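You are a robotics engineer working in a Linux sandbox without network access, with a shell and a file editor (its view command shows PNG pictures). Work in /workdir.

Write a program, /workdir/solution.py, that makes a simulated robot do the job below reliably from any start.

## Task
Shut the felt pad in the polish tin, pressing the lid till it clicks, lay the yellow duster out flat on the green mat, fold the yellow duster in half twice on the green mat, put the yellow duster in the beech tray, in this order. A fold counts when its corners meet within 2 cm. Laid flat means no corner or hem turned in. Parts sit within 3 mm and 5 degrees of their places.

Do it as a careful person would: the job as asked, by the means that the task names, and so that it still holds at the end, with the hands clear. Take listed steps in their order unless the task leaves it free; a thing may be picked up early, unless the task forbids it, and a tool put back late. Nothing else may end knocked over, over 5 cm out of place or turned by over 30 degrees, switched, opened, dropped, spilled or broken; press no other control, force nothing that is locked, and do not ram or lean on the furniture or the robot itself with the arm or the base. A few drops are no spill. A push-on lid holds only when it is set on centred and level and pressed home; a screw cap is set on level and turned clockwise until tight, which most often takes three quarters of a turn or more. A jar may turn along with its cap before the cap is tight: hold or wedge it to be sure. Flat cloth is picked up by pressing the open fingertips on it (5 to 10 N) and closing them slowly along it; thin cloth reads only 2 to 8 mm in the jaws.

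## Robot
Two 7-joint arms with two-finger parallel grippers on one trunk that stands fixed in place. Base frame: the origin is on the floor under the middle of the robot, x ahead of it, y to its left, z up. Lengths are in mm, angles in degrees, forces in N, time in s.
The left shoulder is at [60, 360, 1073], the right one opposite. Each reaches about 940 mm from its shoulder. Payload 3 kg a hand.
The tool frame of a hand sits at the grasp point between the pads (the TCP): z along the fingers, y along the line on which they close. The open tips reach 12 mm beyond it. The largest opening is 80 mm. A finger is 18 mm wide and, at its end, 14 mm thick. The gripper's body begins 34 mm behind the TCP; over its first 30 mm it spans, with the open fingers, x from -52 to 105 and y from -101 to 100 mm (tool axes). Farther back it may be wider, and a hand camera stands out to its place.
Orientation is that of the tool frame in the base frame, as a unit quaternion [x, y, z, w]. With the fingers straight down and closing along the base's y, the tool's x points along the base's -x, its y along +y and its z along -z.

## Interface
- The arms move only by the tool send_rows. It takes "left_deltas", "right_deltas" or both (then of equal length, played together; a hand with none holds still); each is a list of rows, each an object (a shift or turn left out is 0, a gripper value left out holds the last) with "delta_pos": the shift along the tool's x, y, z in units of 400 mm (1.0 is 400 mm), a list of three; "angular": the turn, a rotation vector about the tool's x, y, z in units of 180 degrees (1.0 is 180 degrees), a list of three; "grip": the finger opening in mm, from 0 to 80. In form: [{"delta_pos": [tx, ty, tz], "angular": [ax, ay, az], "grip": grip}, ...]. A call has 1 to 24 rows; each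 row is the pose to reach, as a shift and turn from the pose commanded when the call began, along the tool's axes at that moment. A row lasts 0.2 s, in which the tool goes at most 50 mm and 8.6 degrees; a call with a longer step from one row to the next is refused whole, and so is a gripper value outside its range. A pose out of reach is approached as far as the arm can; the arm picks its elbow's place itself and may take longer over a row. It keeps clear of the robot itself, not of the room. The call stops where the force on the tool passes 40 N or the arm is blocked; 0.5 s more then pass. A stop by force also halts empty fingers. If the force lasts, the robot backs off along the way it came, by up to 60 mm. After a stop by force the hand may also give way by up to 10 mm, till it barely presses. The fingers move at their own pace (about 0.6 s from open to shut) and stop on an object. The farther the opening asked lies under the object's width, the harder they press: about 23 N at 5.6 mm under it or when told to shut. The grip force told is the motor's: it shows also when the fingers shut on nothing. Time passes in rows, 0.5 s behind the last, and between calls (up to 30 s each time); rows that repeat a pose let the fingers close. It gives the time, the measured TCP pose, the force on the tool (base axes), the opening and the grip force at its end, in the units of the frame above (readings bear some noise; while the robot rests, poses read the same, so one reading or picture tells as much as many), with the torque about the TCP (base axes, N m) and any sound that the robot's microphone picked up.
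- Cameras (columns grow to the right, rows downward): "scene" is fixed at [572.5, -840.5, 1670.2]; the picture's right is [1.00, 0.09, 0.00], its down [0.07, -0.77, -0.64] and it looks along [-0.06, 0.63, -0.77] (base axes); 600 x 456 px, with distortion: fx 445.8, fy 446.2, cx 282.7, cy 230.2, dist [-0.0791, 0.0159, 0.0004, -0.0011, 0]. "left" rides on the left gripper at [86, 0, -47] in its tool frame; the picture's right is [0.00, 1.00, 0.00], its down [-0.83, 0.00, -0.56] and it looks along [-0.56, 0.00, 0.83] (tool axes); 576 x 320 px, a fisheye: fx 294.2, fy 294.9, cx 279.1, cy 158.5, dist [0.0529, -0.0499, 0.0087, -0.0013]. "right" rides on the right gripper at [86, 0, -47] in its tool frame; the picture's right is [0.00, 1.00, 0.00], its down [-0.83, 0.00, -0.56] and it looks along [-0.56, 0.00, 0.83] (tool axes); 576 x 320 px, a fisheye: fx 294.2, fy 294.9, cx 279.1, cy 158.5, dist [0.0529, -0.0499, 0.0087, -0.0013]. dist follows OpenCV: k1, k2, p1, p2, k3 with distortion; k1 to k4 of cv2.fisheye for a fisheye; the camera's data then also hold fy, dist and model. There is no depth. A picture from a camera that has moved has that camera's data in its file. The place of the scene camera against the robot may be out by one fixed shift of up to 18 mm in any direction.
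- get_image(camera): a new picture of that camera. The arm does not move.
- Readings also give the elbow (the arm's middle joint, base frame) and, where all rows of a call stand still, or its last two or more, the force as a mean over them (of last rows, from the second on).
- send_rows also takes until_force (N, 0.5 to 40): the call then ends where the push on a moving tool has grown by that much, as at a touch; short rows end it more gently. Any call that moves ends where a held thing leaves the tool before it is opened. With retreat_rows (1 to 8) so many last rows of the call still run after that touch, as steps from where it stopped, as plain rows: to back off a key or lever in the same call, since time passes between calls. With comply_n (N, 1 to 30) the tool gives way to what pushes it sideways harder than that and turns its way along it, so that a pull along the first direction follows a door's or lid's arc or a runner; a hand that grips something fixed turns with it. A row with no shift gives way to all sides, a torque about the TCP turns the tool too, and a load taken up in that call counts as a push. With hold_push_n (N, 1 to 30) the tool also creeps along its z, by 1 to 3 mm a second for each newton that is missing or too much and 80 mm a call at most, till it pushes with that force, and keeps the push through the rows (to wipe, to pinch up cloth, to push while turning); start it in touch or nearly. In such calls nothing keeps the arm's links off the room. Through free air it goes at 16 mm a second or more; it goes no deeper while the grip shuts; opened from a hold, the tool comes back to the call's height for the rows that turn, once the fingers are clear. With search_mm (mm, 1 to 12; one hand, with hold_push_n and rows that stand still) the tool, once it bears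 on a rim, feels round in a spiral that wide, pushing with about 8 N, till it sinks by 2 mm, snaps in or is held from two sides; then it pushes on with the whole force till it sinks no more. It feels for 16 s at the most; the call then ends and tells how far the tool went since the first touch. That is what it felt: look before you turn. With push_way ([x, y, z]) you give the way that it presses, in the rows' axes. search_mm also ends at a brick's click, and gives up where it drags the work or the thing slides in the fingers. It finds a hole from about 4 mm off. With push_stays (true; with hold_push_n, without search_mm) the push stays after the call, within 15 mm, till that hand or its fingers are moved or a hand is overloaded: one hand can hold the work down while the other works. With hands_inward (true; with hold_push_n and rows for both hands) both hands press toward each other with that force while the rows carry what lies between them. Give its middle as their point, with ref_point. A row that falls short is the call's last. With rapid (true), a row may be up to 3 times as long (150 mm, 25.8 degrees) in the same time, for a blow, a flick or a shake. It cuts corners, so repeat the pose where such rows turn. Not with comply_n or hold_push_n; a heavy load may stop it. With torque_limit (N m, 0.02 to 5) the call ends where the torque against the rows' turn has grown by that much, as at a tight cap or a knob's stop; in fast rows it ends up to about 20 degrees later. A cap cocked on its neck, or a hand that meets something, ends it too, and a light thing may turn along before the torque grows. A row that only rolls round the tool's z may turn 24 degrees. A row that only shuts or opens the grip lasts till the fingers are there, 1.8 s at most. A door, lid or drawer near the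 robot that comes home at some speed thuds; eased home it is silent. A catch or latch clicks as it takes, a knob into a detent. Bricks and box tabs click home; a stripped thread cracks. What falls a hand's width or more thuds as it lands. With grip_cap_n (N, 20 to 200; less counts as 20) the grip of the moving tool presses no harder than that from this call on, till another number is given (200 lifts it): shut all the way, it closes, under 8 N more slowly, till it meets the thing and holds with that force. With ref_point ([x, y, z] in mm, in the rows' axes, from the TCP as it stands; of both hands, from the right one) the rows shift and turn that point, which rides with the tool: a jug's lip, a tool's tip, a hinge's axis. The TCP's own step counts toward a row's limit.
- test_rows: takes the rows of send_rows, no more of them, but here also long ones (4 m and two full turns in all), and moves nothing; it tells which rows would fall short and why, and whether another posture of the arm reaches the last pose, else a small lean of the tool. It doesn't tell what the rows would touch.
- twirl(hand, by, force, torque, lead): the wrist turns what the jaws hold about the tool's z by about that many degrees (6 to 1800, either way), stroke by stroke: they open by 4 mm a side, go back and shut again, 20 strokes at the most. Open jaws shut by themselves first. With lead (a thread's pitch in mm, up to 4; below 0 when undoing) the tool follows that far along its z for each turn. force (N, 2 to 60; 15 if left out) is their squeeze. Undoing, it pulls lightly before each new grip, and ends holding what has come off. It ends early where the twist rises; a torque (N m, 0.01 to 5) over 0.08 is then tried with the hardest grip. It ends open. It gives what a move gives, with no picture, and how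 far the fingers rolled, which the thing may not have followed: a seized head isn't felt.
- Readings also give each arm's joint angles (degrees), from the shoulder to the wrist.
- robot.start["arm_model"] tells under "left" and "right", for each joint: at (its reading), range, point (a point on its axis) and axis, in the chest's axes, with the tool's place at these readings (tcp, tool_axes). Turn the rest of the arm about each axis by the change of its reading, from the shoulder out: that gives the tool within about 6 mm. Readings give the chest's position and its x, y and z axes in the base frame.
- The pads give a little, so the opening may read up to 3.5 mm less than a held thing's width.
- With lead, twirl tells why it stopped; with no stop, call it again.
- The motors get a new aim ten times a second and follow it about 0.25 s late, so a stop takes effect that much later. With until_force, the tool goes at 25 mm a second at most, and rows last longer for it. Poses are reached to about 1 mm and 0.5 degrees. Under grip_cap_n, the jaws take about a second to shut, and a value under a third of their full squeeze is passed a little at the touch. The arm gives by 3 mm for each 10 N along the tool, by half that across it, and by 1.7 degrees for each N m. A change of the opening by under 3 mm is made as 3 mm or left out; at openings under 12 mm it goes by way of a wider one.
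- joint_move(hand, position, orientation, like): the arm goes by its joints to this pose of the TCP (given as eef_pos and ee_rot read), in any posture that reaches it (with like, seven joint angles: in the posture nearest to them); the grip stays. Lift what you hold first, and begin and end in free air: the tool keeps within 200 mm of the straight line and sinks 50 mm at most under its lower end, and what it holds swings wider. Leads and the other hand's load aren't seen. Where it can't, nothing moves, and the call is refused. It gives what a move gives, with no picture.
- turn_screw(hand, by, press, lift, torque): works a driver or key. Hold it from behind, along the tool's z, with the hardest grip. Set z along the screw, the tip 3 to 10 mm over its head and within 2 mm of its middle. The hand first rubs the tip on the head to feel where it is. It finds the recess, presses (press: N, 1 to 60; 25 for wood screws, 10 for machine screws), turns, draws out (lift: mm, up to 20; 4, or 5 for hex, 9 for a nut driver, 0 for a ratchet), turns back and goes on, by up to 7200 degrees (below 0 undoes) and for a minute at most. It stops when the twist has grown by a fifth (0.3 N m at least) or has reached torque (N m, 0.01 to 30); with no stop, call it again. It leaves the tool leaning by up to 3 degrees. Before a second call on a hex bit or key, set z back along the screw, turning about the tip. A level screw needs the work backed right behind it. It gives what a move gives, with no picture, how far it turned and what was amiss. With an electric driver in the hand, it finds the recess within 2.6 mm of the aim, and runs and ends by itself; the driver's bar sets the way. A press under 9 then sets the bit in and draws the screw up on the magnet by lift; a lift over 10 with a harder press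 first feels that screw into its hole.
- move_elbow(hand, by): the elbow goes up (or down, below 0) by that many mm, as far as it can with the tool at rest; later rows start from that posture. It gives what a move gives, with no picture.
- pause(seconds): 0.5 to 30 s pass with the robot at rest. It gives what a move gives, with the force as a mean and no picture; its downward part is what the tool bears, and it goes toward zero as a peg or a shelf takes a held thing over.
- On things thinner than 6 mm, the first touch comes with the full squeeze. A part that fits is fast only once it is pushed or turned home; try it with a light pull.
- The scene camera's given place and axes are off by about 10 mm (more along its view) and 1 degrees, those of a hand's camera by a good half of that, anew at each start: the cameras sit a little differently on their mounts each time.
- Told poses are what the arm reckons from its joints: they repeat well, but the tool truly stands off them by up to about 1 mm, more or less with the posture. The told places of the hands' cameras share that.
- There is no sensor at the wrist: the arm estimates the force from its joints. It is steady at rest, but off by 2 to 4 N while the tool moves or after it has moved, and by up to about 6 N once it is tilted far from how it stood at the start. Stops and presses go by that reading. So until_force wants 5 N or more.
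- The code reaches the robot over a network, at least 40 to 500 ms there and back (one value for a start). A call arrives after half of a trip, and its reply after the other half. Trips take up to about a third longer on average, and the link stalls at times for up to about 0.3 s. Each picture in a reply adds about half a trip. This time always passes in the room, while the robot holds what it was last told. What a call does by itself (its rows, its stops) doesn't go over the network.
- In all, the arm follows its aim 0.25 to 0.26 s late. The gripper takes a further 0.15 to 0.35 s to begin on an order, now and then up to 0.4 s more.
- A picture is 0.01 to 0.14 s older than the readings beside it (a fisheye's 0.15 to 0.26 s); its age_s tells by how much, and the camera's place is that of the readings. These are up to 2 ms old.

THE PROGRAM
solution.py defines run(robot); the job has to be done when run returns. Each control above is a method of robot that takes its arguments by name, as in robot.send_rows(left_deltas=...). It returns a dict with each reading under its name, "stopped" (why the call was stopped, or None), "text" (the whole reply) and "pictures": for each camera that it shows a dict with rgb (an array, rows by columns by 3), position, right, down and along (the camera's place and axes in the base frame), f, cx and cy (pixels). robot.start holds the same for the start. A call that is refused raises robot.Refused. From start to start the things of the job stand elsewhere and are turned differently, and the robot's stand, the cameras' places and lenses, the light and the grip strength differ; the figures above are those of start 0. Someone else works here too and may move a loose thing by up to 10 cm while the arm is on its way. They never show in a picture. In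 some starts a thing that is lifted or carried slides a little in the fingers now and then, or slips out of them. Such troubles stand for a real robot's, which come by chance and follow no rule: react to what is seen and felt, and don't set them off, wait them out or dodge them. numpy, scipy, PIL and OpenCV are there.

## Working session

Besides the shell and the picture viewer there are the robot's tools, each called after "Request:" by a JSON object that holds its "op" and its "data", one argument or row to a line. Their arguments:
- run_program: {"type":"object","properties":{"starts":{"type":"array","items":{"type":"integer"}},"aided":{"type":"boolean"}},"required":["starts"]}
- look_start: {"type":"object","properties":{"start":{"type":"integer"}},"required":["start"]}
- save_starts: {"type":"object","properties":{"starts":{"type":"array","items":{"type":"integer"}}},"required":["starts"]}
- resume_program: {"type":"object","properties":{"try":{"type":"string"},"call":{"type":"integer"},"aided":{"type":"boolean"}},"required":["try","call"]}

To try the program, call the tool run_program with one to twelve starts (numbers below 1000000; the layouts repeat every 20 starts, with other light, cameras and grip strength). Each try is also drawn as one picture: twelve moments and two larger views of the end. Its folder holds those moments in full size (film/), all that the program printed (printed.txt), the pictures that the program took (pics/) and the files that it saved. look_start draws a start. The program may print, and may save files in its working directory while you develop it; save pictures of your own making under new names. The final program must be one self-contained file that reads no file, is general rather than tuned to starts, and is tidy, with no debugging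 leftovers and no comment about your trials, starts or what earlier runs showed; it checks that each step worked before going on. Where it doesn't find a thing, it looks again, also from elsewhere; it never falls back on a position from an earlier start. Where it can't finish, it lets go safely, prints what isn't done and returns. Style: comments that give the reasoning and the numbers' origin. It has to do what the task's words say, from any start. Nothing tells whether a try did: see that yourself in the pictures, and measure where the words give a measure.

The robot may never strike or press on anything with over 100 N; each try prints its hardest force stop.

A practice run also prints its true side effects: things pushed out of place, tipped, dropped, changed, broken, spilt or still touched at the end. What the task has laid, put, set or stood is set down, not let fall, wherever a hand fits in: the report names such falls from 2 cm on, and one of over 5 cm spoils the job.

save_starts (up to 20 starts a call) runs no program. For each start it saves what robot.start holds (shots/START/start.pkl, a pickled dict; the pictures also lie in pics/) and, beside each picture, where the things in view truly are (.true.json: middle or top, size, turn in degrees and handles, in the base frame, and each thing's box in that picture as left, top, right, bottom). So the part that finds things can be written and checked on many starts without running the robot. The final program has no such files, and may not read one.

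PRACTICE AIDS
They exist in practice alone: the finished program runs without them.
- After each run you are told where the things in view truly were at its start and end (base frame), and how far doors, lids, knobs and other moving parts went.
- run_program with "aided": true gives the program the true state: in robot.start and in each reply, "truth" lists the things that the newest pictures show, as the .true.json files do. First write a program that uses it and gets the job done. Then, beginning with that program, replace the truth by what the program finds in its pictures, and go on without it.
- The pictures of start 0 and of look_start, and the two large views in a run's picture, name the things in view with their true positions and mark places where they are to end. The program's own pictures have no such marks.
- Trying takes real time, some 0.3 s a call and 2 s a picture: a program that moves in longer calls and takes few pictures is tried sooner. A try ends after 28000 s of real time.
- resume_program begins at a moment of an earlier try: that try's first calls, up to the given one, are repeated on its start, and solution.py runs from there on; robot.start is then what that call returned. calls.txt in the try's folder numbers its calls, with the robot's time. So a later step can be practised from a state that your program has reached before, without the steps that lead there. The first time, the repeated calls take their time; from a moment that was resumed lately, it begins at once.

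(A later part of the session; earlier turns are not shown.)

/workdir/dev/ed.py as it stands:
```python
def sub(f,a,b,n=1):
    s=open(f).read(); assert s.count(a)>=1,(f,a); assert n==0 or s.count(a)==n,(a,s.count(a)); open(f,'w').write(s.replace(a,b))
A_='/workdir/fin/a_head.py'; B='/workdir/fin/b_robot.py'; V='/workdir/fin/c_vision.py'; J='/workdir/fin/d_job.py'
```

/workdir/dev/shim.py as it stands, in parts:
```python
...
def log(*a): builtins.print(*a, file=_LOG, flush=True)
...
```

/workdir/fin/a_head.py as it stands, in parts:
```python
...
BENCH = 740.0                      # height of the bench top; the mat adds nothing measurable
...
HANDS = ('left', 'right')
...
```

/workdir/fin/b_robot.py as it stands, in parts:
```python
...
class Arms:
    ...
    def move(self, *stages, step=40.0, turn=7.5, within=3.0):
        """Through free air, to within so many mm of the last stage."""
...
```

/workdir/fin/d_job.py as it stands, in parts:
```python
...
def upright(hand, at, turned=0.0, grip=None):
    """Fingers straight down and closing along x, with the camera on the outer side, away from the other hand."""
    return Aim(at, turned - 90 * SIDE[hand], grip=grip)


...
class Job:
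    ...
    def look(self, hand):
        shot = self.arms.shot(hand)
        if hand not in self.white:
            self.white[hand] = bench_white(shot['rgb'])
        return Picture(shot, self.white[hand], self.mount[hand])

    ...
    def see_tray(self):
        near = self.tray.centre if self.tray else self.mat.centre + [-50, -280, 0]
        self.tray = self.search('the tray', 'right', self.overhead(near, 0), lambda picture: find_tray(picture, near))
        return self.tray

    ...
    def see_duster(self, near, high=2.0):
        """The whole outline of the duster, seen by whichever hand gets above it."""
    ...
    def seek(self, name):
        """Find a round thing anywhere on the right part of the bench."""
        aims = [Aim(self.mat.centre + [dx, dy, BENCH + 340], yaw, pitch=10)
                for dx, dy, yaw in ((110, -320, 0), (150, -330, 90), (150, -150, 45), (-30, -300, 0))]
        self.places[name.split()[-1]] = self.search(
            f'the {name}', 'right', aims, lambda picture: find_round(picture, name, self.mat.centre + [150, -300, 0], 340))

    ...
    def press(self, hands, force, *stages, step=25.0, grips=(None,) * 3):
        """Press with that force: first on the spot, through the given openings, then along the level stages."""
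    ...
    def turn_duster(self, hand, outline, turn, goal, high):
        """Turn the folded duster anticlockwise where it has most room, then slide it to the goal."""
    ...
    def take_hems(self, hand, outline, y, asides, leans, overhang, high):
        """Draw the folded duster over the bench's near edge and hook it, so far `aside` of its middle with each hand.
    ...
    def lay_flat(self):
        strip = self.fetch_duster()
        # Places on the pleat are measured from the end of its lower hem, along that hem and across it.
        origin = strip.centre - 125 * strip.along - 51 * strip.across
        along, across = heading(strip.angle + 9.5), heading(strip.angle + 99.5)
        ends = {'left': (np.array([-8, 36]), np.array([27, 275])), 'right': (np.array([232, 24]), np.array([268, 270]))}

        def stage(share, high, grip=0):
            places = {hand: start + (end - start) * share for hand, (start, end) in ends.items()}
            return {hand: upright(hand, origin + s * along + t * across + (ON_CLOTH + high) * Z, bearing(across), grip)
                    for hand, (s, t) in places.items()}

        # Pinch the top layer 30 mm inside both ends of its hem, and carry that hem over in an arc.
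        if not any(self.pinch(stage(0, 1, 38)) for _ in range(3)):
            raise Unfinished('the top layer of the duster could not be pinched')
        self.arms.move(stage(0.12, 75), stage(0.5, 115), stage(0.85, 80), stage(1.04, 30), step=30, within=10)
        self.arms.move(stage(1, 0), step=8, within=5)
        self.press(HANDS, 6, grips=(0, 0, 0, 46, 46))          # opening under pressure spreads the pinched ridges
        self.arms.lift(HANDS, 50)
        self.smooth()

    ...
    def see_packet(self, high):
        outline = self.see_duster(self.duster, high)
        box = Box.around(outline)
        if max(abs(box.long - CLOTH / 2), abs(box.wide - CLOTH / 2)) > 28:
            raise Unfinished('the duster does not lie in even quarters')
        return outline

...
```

View /workdir/viz/a.png

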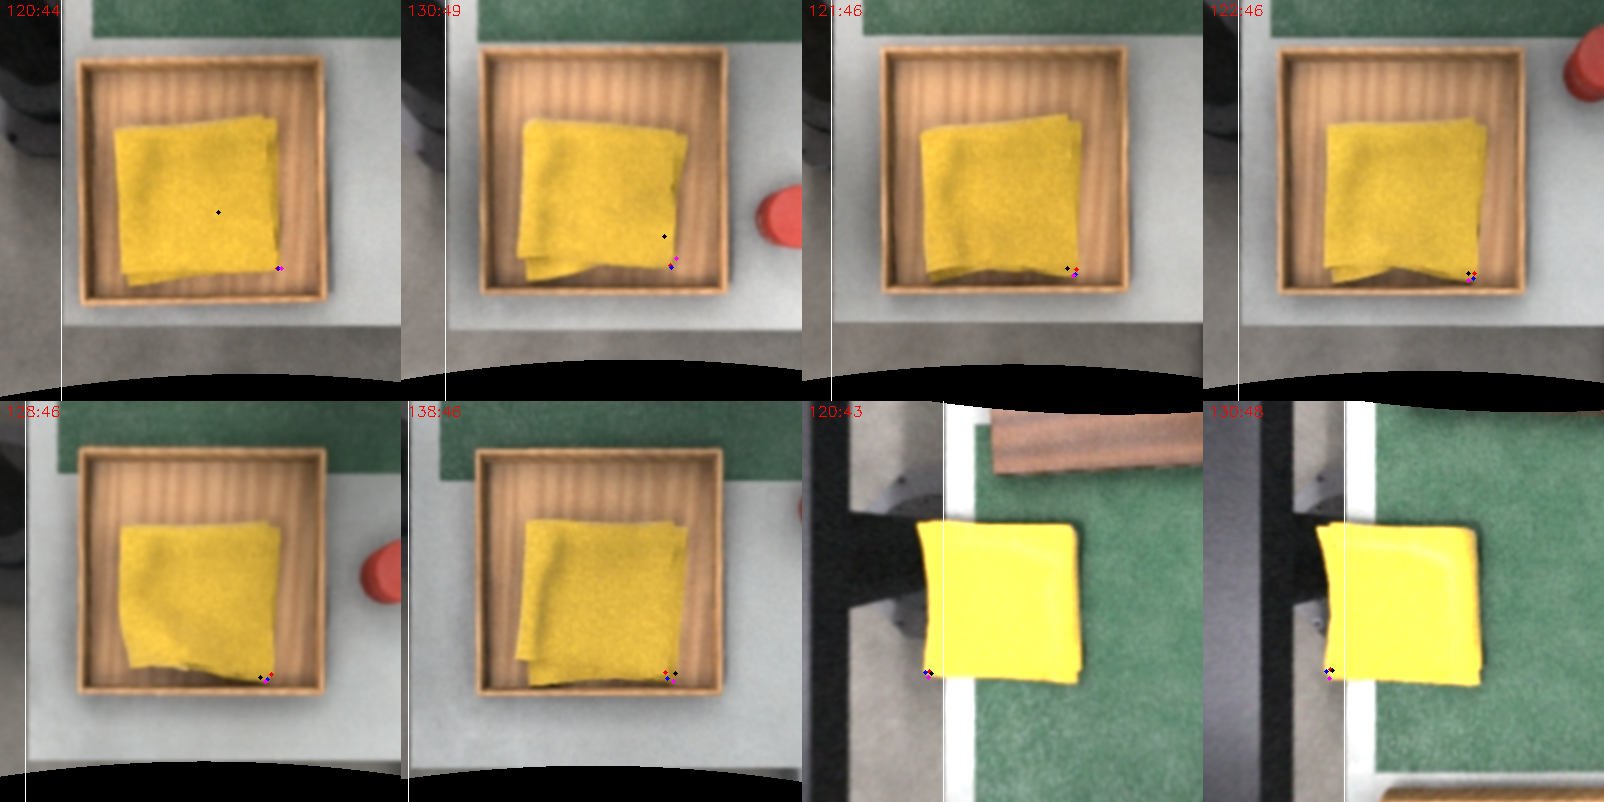

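```bash
cd /workdir; cat > /tmp/e.py <<'E'
exec(open('/workdir/dev/ed.py').read())
sub(J,"self.arms.move(stage(1, 0), step=8, within=5)","self.arms.move(stage(1, 10), step=8, within=8)")
sub(J,"self.press(HANDS, 6, grips=(0, 0, 0, 46, 46)) ","self.press(HANDS, 6, grips=(0,) * 6 + (46, 46)) ")
E
python /tmp/e.py
cat > dev/var.py <<'E'

def _pad(self): self.see_tray(); self.seek('empty tin')
Job.put_pad_in_tin = _pad
Job.shut_tin = Job.put_back = lambda self: None
PATHS = {'old': [(-95, 162, 0), (-60, 140, 0), (-10, 95, 10), (38, 50, 20), (63, 30, 20)],
         'new': [(-95, 162, 0), (-45, 138, 0), (10, 105, 10), (42, 75, 20), (42, 30, 20), (50, 30, 20)]}
VARS = [(0, 'new'), (25, 'old'), (25, 'new'), (42, 'new')]
def _exp(self):
    t = [t for t in SPY.start['truth'] if t['name'] == 'polish tin'][0]['centre']; k0 = int(t[0] // 20)
    outline = self.see_packet(6)
    y = np.clip(-20, self.lane[1] - 90, self.lane[1] + 85)
    outline = self.turn_duster('right', outline, 180, np.array([self.edge + 130, y, 0]), 6)
    for cycle in range(6):
        aside, path = VARS[(k0 + cycle) % 4]
        yy = self.take_hems('right', outline, y, {'right': -aside}, {'right': 0}, 18, 6)[1]['right']
        log('CYCLE', aside, path)
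        def stage(way, high, roll=0, grip=0):
            return {'right': upright('right', np.array([self.edge + 140 - way, yy + 0.3 * aside, BENCH + high - 6]), grip=grip)._replace(roll=-roll)}
        self.arms.move(stage(45, 166), stage(35, 216), stage(-95, 210), step=20, within=10)
        P = PATHS[path]
        self.arms.move(*[stage(*p) for p in P[:4 if path == 'new' else 3]], step=12, within=10)
        self.look('right')
        self.arms.move(*[stage(*p) for p in P[4 if path == 'new' else 3:]], step=12, within=10)
        e = P[-1][0]
        self.arms.move(stage(e + 5, 34, 20, 24), stage(e + 15, 50, 20, 34), stage(e + 20, 90, 10, 34), step=10, within=10)
        self.duster = np.array([self.edge + 140, y, 0])
        outline = self.see_duster(self.duster, 6)
        c = np.array(SPY.truth['yellow duster']['own_corners'])
        if np.ptp(c[:, :2], axis=0).max() > 45: return
Job.put_in_tray = _exp
E
sh dev/mk.sh fin/a_head.py fin/b_robot.py fin/c_vision.py fin/d_job.py dev/shim.py dev/var.py
```

```text
(no output)
```

Request:
{"op": "run_program", "data": {
  "starts": [140,142,143,145,146,147,151,152,153,154,157,159],
  "aided": true
}}

```text
start 140: the program ran to its end; ended at 858 s after 396 calls; force stops 0; side effects: none; picture: runs/042_start140/film.png
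truly, at the start (base frame, mm): polish tin middle [829.0, -362.0, 760.0], turned -110.0 degrees; felt pad middle [712.0, -320.0, 749.0], turned -162.0 degrees; red tin lid middle [707.0, -505.0, 748.0], turned 169.0 degrees; yellow duster middle [519.0, 265.0, 761.0], its own corners [[399.0, 204.0, 761.0], [348.0, 266.0, 761.0], [642.0, 328.0, 749.0], [691.0, 262.0, 761.0]], 37% lying open; green mat top [538.0, -50.0, 740.0], turned -90.0 degrees; beech tray top [441.0, -396.0, 746.0], turned -89.0 degrees; polished walnut board middle [527.0, 191.0, 750.0], turned -87.0 degrees; raised ash panel middle [633.0, 435.0, 808.0], turned -90.0 degrees; raised ash panel middle [563.0, 435.0, 808.0], turned -90.0 degrees; beech tray middle [441.0, -396.0, 753.0], turned -89.0 degrees; oak end rail middle [418.0, 410.0, 750.0], turned -91.0 degrees; oak double grooved rail middle [418.0, 480.0, 750.0], turned -88.0 degrees
truly, at the end (base frame, mm): polish tin middle [829.0, -362.0, 760.0], turned -110.0 degrees; felt pad middle [712.0, -320.0, 749.0], turned -162.0 degrees; red tin lid middle [707.0, -505.0, 748.0], turned 169.0 degrees; yellow duster middle [432.0, -12.0, 749.0], its own corners [[362.0, -80.0, 767.0], [362.0, -71.0, 763.0], [366.0, -83.0, 756.0], [363.0, -61.0, 744.0]], 24% lying open; green mat top [538.0, -50.0, 740.0], turned -90.0 degrees; beech tray top [441.0, -396.0, 746.0], turned -89.0 degrees; beech tray middle [441.0, -396.0, 753.0], turned -89.0 degrees; polished walnut board middle [527.0, 191.0, 750.0], turned -87.0 degrees
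Done.

start 142: the program ran to its end; ended at 796 s after 442 calls; force stops 0; side effects: none; picture: runs/042_start142/film.png
truly, at the start (base frame, mm): polish tin middle [648.0, -237.0, 760.0], turned -177.0 degrees; felt pad middle [789.0, -361.0, 749.0], turned 129.0 degrees; red tin lid middle [789.0, -214.0, 748.0], turned 75.0 degrees; yellow duster middle [517.0, 312.0, 758.0], its own corners [[400.0, 253.0, 743.0], [348.0, 319.0, 741.0], [640.0, 371.0, 746.0], [684.0, 299.0, 744.0]], 36% lying open; green mat top [538.0, 0.0, 740.0], turned -90.0 degrees; beech tray top [462.0, -288.0, 746.0], turned -80.0 degrees; beech tray middle [462.0, -288.0, 753.0], turned -80.0 degrees; polished walnut board middle [607.0, 222.0, 750.0], turned -108.0 degrees; raised ash panel middle [563.0, 485.0, 808.0], turned -90.0 degrees; raised ash panel middle [633.0, 485.0, 808.0], turned -90.0 degrees
truly, at the end (base frame, mm): polish tin middle [648.0, -237.0, 760.0], turned -177.0 degrees; felt pad middle [789.0, -361.0, 749.0], turned 129.0 degrees; red tin lid middle [789.0, -214.0, 748.0], turned 75.0 degrees; yellow duster middle [428.0, -15.0, 748.0], its own corners [[363.0, -82.0, 751.0], [354.0, -69.0, 757.0], [340.0, -81.0, 747.0], [344.0, -66.0, 741.0]], 26% lying open; green mat top [538.0, 0.0, 740.0], turned -90.0 degrees; beech tray top [462.0, -338.0, 746.0], turned -90.0 degrees; beech tray middle [462.0, -338.0, 753.0], turned -90.0 degrees
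Done.

start 143: the program ran to its end; ended at 538 s after 282 calls; force stops 0; side effects: none; picture: runs/042_start143/film.png
truly, at the start (base frame, mm): polish tin middle [797.0, -227.0, 760.0], turned -96.0 degrees; felt pad middle [684.0, -434.0, 749.0], turned 109.0 degrees; red tin lid middle [732.0, -544.0, 748.0], turned -136.0 degrees; yellow duster middle [570.0, 139.0, 765.0], its own corners [[476.0, 42.0, 761.0], [407.0, 86.0, 761.0], [666.0, 239.0, 774.0], [735.0, 188.0, 761.0]], 38% lying open; green mat top [538.0, -100.0, 740.0], turned -90.0 degrees; beech tray top [509.0, -421.0, 746.0], turned -93.0 degrees; polished walnut board middle [570.0, 139.0, 750.0], turned -69.0 degrees; raised ash panel middle [633.0, 385.0, 808.0], turned -90.0 degrees; raised ash panel middle [563.0, 385.0, 808.0], turned -90.0 degrees; beech tray middle [509.0, -421.0, 753.0], turned -93.0 degrees; oak end rail middle [418.0, 360.0, 750.0], turned -91.0 degrees; oak double grooved rail middle [418.0, 430.0, 750.0], turned -88.0 degrees
truly, at the end (base frame, mm): polish tin middle [797.0, -227.0, 760.0], turned -96.0 degrees; felt pad middle [684.0, -434.0, 749.0], turned 109.0 degrees; red tin lid middle [732.0, -544.0, 748.0], turned -136.0 degrees; yellow duster middle [425.0, -40.0, 747.0], its own corners [[363.0, -119.0, 747.0], [355.0, -115.0, 743.0], [352.0, -115.0, 741.0], [378.0, -73.0, 741.0]], 26% lying open; green mat top [538.0, -100.0, 740.0], turned -90.0 degrees; beech tray top [509.0, -437.0, 746.0], turned -90.0 degrees; beech tray middle [509.0, -437.0, 753.0], turned -90.0 degrees; polished walnut board middle [569.0, 166.0, 750.0], turned -76.0 degrees
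Done.

start 145: the program ran to its end; ended at 572 s after 336 calls; force stops 0; side effects: none; picture: runs/042_start145/film.png
truly, at the start (base frame, mm): polish tin middle [670.0, -219.0, 760.0], turned 33.0 degrees; felt pad middle [609.0, -334.0, 749.0], turned -135.0 degrees; red tin lid middle [762.0, -253.0, 748.0], turned 176.0 degrees; yellow duster middle [522.0, 335.0, 763.0], its own corners [[397.0, 284.0, 761.0], [358.0, 348.0, 741.0], [649.0, 390.0, 774.0], [693.0, 316.0, 761.0]], 37% lying open; green mat top [538.0, 50.0, 740.0], turned -90.0 degrees; beech tray top [443.0, -268.0, 746.0], turned -88.0 degrees; beech tray middle [443.0, -268.0, 753.0], turned -88.0 degrees; polished walnut board middle [588.0, 302.0, 750.0], turned -75.0 degrees; raised ash panel middle [563.0, 535.0, 808.0], turned -90.0 degrees; raised ash panel middle [633.0, 535.0, 808.0], turned -90.0 degrees; oak end rail middle [418.0, 510.0, 750.0], turned -91.0 degrees
truly, at the end (base frame, mm): polish tin middle [670.0, -219.0, 760.0], turned 33.0 degrees; felt pad middle [609.0, -334.0, 749.0], turned -135.0 degrees; red tin lid middle [762.0, -253.0, 748.0], turned 176.0 degrees; yellow duster middle [464.0, -24.0, 750.0], its own corners [[569.0, -121.0, 742.0], [367.0, -67.0, 763.0], [357.0, -75.0, 748.0], [372.0, -60.0, 742.0]], 30% lying open; green mat top [538.0, 50.0, 740.0], turned -90.0 degrees; beech tray top [444.0, -289.0, 746.0], turned -90.0 degrees; beech tray middle [444.0, -289.0, 753.0], turned -90.0 degrees
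Done.

start 146: the program ran to its end; ended at 800 s after 412 calls; force stops 0; side effects: none; picture: runs/042_start146/film.png
truly, at the start (base frame, mm): polish tin middle [787.0, -346.0, 760.0], turned 105.0 degrees; felt pad middle [702.0, -525.0, 749.0], turned -6.0 degrees; red tin lid middle [544.0, -532.0, 748.0], turned 169.0 degrees; yellow duster middle [516.0, 184.0, 765.0], its own corners [[393.0, 129.0, 761.0], [346.0, 195.0, 761.0], [642.0, 242.0, 773.0], [688.0, 169.0, 761.0]], 37% lying open; green mat top [538.0, -100.0, 740.0], turned -90.0 degrees; beech tray top [520.0, -326.0, 746.0], turned -94.0 degrees; beech tray middle [520.0, -326.0, 753.0], turned -94.0 degrees; polished walnut board middle [509.0, 154.0, 750.0], turned -97.0 degrees; oak end rail middle [418.0, 360.0, 750.0], turned -91.0 degrees; raised ash panel middle [563.0, 385.0, 808.0], turned -90.0 degrees
truly, at the end (base frame, mm): polish tin middle [787.0, -346.0, 760.0], turned 105.0 degrees; felt pad middle [702.0, -525.0, 749.0], turned -6.0 degrees; red tin lid middle [543.0, -584.0, 748.0], turned 163.0 degrees; yellow duster middle [442.0, -39.0, 748.0], its own corners [[378.0, -119.0, 752.0], [373.0, -111.0, 744.0], [366.0, -114.0, 741.0], [381.0, -108.0, 741.0]], 26% lying open; green mat top [538.0, -100.0, 740.0], turned -90.0 degrees; beech tray top [520.0, -436.0, 746.0], turned -90.0 degrees; beech tray middle [520.0, -436.0, 753.0], turned -90.0 degrees; polished walnut board middle [509.0, 154.0, 750.0], turned -97.0 degrees
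Done.

start 147: the program ran to its end; ended at 537 s after 291 calls; force stops 0; side effects: none; picture: runs/042_start147/film.png
truly, at the start (base frame, mm): polish tin middle [642.0, -272.0, 760.0], turned -67.0 degrees; felt pad middle [783.0, -171.0, 749.0], turned 77.0 degrees; red tin lid middle [829.0, -429.0, 748.0], turned -153.0 degrees; yellow duster middle [524.0, 240.0, 765.0], its own corners [[401.0, 184.0, 761.0], [354.0, 247.0, 759.0], [649.0, 301.0, 774.0], [696.0, 228.0, 761.0]], 37% lying open; green mat top [538.0, -50.0, 740.0], turned -90.0 degrees; beech tray top [449.0, -334.0, 746.0], turned -82.0 degrees; polished walnut board middle [555.0, 231.0, 750.0], turned -93.0 degrees; beech tray middle [449.0, -334.0, 753.0], turned -82.0 degrees; raised ash panel middle [563.0, 435.0, 808.0], turned -90.0 degrees; raised ash panel middle [633.0, 435.0, 808.0], turned -90.0 degrees; oak end rail middle [418.0, 410.0, 750.0], turned -91.0 degrees
truly, at the end (base frame, mm): polish tin middle [642.0, -272.0, 760.0], turned -67.0 degrees; felt pad middle [783.0, -171.0, 749.0], turned 77.0 degrees; red tin lid middle [829.0, -429.0, 748.0], turned -153.0 degrees; yellow duster middle [439.0, -20.0, 748.0], its own corners [[346.0, -82.0, 744.0], [345.0, -81.0, 743.0], [339.0, -77.0, 741.0], [515.0, -88.0, 745.0]], 27% lying open; green mat top [538.0, -50.0, 740.0], turned -90.0 degrees; beech tray top [449.0, -349.0, 746.0], turned -90.0 degrees; beech tray middle [449.0, -349.0, 753.0], turned -90.0 degrees; polished walnut board middle [555.0, 231.0, 750.0], turned -93.0 degrees
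Done.

start 151: the program ran to its end; ended at 633 s after 353 calls; force stops 0; side effects: none; picture: runs/042_start151/film.png
truly, at the start (base frame, mm): polish tin middle [725.0, -276.0, 760.0], turned 112.0 degrees; felt pad middle [642.0, -276.0, 749.0], turned 106.0 degrees; red tin lid middle [712.0, -372.0, 748.0], turned -146.0 degrees; yellow duster middle [521.0, 235.0, 763.0], its own corners [[398.0, 184.0, 753.0], [355.0, 250.0, 741.0], [648.0, 290.0, 773.0], [692.0, 215.0, 761.0]], 37% lying open; green mat top [538.0, -50.0, 740.0], turned -90.0 degrees; beech tray top [448.0, -391.0, 746.0], turned -90.0 degrees; beech tray middle [448.0, -391.0, 753.0], turned -90.0 degrees; polished walnut board middle [597.0, 223.0, 750.0], turned -93.0 degrees; raised ash panel middle [633.0, 435.0, 808.0], turned -90.0 degrees; raised ash panel middle [563.0, 435.0, 808.0], turned -90.0 degrees; oak end rail middle [418.0, 410.0, 750.0], turned -91.0 degrees
truly, at the end (base frame, mm): polish tin middle [725.0, -276.0, 760.0], turned 112.0 degrees; felt pad middle [642.0, -276.0, 749.0], turned 106.0 degrees; red tin lid middle [712.0, -372.0, 748.0], turned -146.0 degrees; yellow duster middle [454.0, -20.0, 752.0], its own corners [[475.0, -100.0, 741.0], [479.0, -96.0, 743.0], [346.0, -86.0, 741.0], [442.0, -4.0, 749.0]], 26% lying open; green mat top [538.0, -50.0, 740.0], turned -90.0 degrees; beech tray top [448.0, -391.0, 746.0], turned -90.0 degrees; beech tray middle [448.0, -391.0, 753.0], turned -90.0 degrees
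Done.

start 152: the program ran to its end; ended at 826 s after 439 calls; force stops 0; side effects: none; picture: runs/042_start152/film.png
truly, at the start (base frame, mm): polish tin middle [669.0, -341.0, 760.0], turned -66.0 degrees; felt pad middle [711.0, -244.0, 749.0], turned 4.0 degrees; red tin lid middle [874.0, -262.0, 748.0], turned 30.0 degrees; yellow duster middle [575.0, 294.0, 764.0], its own corners [[454.0, 234.0, 761.0], [405.0, 297.0, 760.0], [698.0, 359.0, 764.0], [747.0, 288.0, 761.0]], 38% lying open; green mat top [588.0, 0.0, 740.0], turned -90.0 degrees; beech tray top [491.0, -263.0, 746.0], turned -92.0 degrees; polished walnut board middle [594.0, 248.0, 750.0], turned -95.0 degrees; beech tray middle [491.0, -263.0, 753.0], turned -92.0 degrees; raised ash panel middle [613.0, 485.0, 808.0], turned -90.0 degrees; raised ash panel middle [683.0, 485.0, 808.0], turned -90.0 degrees; oak end rail middle [468.0, 460.0, 750.0], turned -91.0 degrees
truly, at the end (base frame, mm): polish tin middle [669.0, -341.0, 760.0], turned -66.0 degrees; felt pad middle [711.0, -244.0, 749.0], turned 4.0 degrees; red tin lid middle [874.0, -262.0, 748.0], turned 30.0 degrees; yellow duster middle [472.0, -15.0, 749.0], its own corners [[403.0, -81.0, 752.0], [392.0, -68.0, 750.0], [394.0, -71.0, 741.0], [417.0, -60.0, 753.0]], 25% lying open; green mat top [588.0, 0.0, 740.0], turned -90.0 degrees; beech tray top [492.0, -335.0, 746.0], turned -90.0 degrees; beech tray middle [492.0, -335.0, 753.0], turned -90.0 degrees
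Done.

start 153: the program ran to its end; ended at 642 s after 331 calls; force stops 0; side effects: none; picture: runs/042_start153/film.png
truly, at the start (base frame, mm): polish tin middle [580.0, -451.0, 760.0], turned 165.0 degrees; felt pad middle [788.0, -269.0, 749.0], turned -94.0 degrees; red tin lid middle [877.0, -367.0, 748.0], turned -45.0 degrees; yellow duster middle [579.0, 232.0, 765.0], its own corners [[457.0, 172.0, 761.0], [407.0, 235.0, 761.0], [701.0, 296.0, 774.0], [750.0, 225.0, 758.0]], 37% lying open; green mat top [588.0, -50.0, 740.0], turned -90.0 degrees; beech tray top [590.0, -268.0, 746.0], turned -90.0 degrees; polished walnut board middle [553.0, 268.0, 750.0], turned -90.0 degrees; raised ash panel middle [613.0, 435.0, 808.0], turned -90.0 degrees; oak end rail middle [468.0, 410.0, 750.0], turned -91.0 degrees; raised ash panel middle [683.0, 435.0, 808.0], turned -90.0 degrees; oak double grooved rail middle [468.0, 480.0, 750.0], turned -88.0 degrees
truly, at the end (base frame, mm): polish tin middle [580.0, -451.0, 760.0], turned 165.0 degrees; felt pad middle [888.0, -271.0, 749.0], turned -89.0 degrees; red tin lid middle [897.0, -368.0, 748.0], turned -41.0 degrees; yellow duster middle [516.0, -31.0, 749.0], its own corners [[560.0, -125.0, 741.0], [418.0, -71.0, 754.0], [413.0, -86.0, 742.0], [413.0, -81.0, 741.0]], 29% lying open; green mat top [588.0, -50.0, 740.0], turned -90.0 degrees; beech tray top [750.0, -345.0, 746.0], turned -90.0 degrees; beech tray middle [750.0, -345.0, 753.0], turned -90.0 degrees
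Done.

start 154: the program ran to its end; ended at 758 s after 409 calls; force stops 0; side effects: none; picture: runs/042_start154/film.png
truly, at the start (base frame, mm): polish tin middle [737.0, -304.0, 760.0], turned -5.0 degrees; felt pad middle [654.0, -307.0, 749.0], turned 3.0 degrees; red tin lid middle [792.0, -419.0, 748.0], turned -10.0 degrees; yellow duster middle [570.0, 238.0, 758.0], its own corners [[451.0, 179.0, 760.0], [400.0, 233.0, 741.0], [691.0, 305.0, 763.0], [742.0, 235.0, 761.0]], 36% lying open; green mat top [588.0, -50.0, 740.0], turned -90.0 degrees; beech tray top [494.0, -393.0, 746.0], turned -88.0 degrees; beech tray middle [494.0, -393.0, 753.0], turned -88.0 degrees; polished walnut board middle [652.0, 173.0, 750.0], turned -73.0 degrees; raised ash panel middle [613.0, 435.0, 808.0], turned -90.0 degrees; oak end rail middle [468.0, 410.0, 750.0], turned -91.0 degrees; raised ash panel middle [683.0, 435.0, 808.0], turned -90.0 degrees
truly, at the end (base frame, mm): polish tin middle [737.0, -304.0, 760.0], turned -5.0 degrees; felt pad middle [654.0, -307.0, 749.0], turned 3.0 degrees; red tin lid middle [792.0, -419.0, 748.0], turned -10.0 degrees; yellow duster middle [470.0, -13.0, 748.0], its own corners [[397.0, -88.0, 752.0], [400.0, -85.0, 751.0], [420.0, -84.0, 741.0], [419.0, -71.0, 741.0]], 26% lying open; green mat top [588.0, -50.0, 740.0], turned -90.0 degrees; beech tray top [494.0, -393.0, 746.0], turned -88.0 degrees; beech tray middle [494.0, -393.0, 753.0], turned -88.0 degrees; polished walnut board middle [651.0, 205.0, 750.0], turned -81.0 degrees
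Done.

start 157: the program ran to its end; ended at 496 s after 295 calls; force stops 0; side effects: none; picture: runs/042_start157/film.png
truly, at the start (base frame, mm): polish tin middle [813.0, -56.0, 760.0], turned 125.0 degrees; felt pad middle [731.0, -190.0, 749.0], turned -73.0 degrees; red tin lid middle [673.0, -357.0, 748.0], turned 119.0 degrees; yellow duster middle [567.0, 391.0, 764.0], its own corners [[447.0, 329.0, 761.0], [397.0, 391.0, 761.0], [690.0, 456.0, 773.0], [740.0, 387.0, 761.0]], 38% lying open; green mat top [588.0, 100.0, 740.0], turned -90.0 degrees; beech tray top [522.0, -141.0, 746.0], turned -108.0 degrees; beech tray middle [522.0, -141.0, 753.0], turned -108.0 degrees; polished walnut board middle [573.0, 358.0, 750.0], turned -75.0 degrees; raised ash panel middle [613.0, 585.0, 808.0], turned -90.0 degrees; raised ash panel middle [683.0, 585.0, 808.0], turned -90.0 degrees; oak end rail middle [468.0, 560.0, 750.0], turned -91.0 degrees
truly, at the end (base frame, mm): polish tin middle [813.0, -56.0, 760.0], turned 125.0 degrees; felt pad middle [731.0, -190.0, 749.0], turned -73.0 degrees; red tin lid middle [673.0, -357.0, 748.0], turned 119.0 degrees; yellow duster middle [493.0, -14.0, 750.0], its own corners [[427.0, -91.0, 742.0], [408.0, -80.0, 742.0], [399.0, -73.0, 741.0], [456.0, -68.0, 741.0]], 28% lying open; green mat top [588.0, 100.0, 740.0], turned -90.0 degrees; beech tray top [522.0, -238.0, 746.0], turned -90.0 degrees; beech tray middle [522.0, -238.0, 753.0], turned -90.0 degrees
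Done.

start 159: the program ran to its end; ended at 796 s after 458 calls; force stops 0; side effects: none; picture: runs/042_start159/film.png
truly, at the start (base frame, mm): polish tin middle [762.0, -146.0, 760.0], turned -77.0 degrees; felt pad middle [617.0, -244.0, 749.0], turned 105.0 degrees; red tin lid middle [609.0, -365.0, 748.0], turned -1.0 degrees; yellow duster middle [522.0, 332.0, 764.0], its own corners [[398.0, 279.0, 761.0], [357.0, 342.0, 741.0], [648.0, 390.0, 773.0], [694.0, 317.0, 761.0]], 36% lying open; green mat top [538.0, 50.0, 740.0], turned -90.0 degrees; beech tray top [443.0, -187.0, 746.0], turned -94.0 degrees; polished walnut board middle [586.0, 320.0, 750.0], turned -105.0 degrees; beech tray middle [443.0, -187.0, 753.0], turned -94.0 degrees; raised ash panel middle [563.0, 535.0, 808.0], turned -90.0 degrees; raised ash panel middle [633.0, 535.0, 808.0], turned -90.0 degrees; oak end rail middle [418.0, 510.0, 750.0], turned -91.0 degrees; oak double grooved rail middle [418.0, 580.0, 750.0], turned -88.0 degrees
truly, at the end (base frame, mm): polish tin middle [762.0, -146.0, 760.0], turned -77.0 degrees; felt pad middle [617.0, -244.0, 749.0], turned 105.0 degrees; red tin lid middle [609.0, -365.0, 748.0], turned -1.0 degrees; yellow duster middle [414.0, -16.0, 752.0], its own corners [[351.0, -83.0, 743.0], [348.0, -76.0, 744.0], [367.0, -76.0, 748.0], [366.0, -68.0, 742.0]], 22% lying open; green mat top [538.0, 50.0, 740.0], turned -90.0 degrees; beech tray top [443.0, -288.0, 746.0], turned -90.0 degrees; beech tray middle [443.0, -288.0, 753.0], turned -90.0 degrees
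Done.
```

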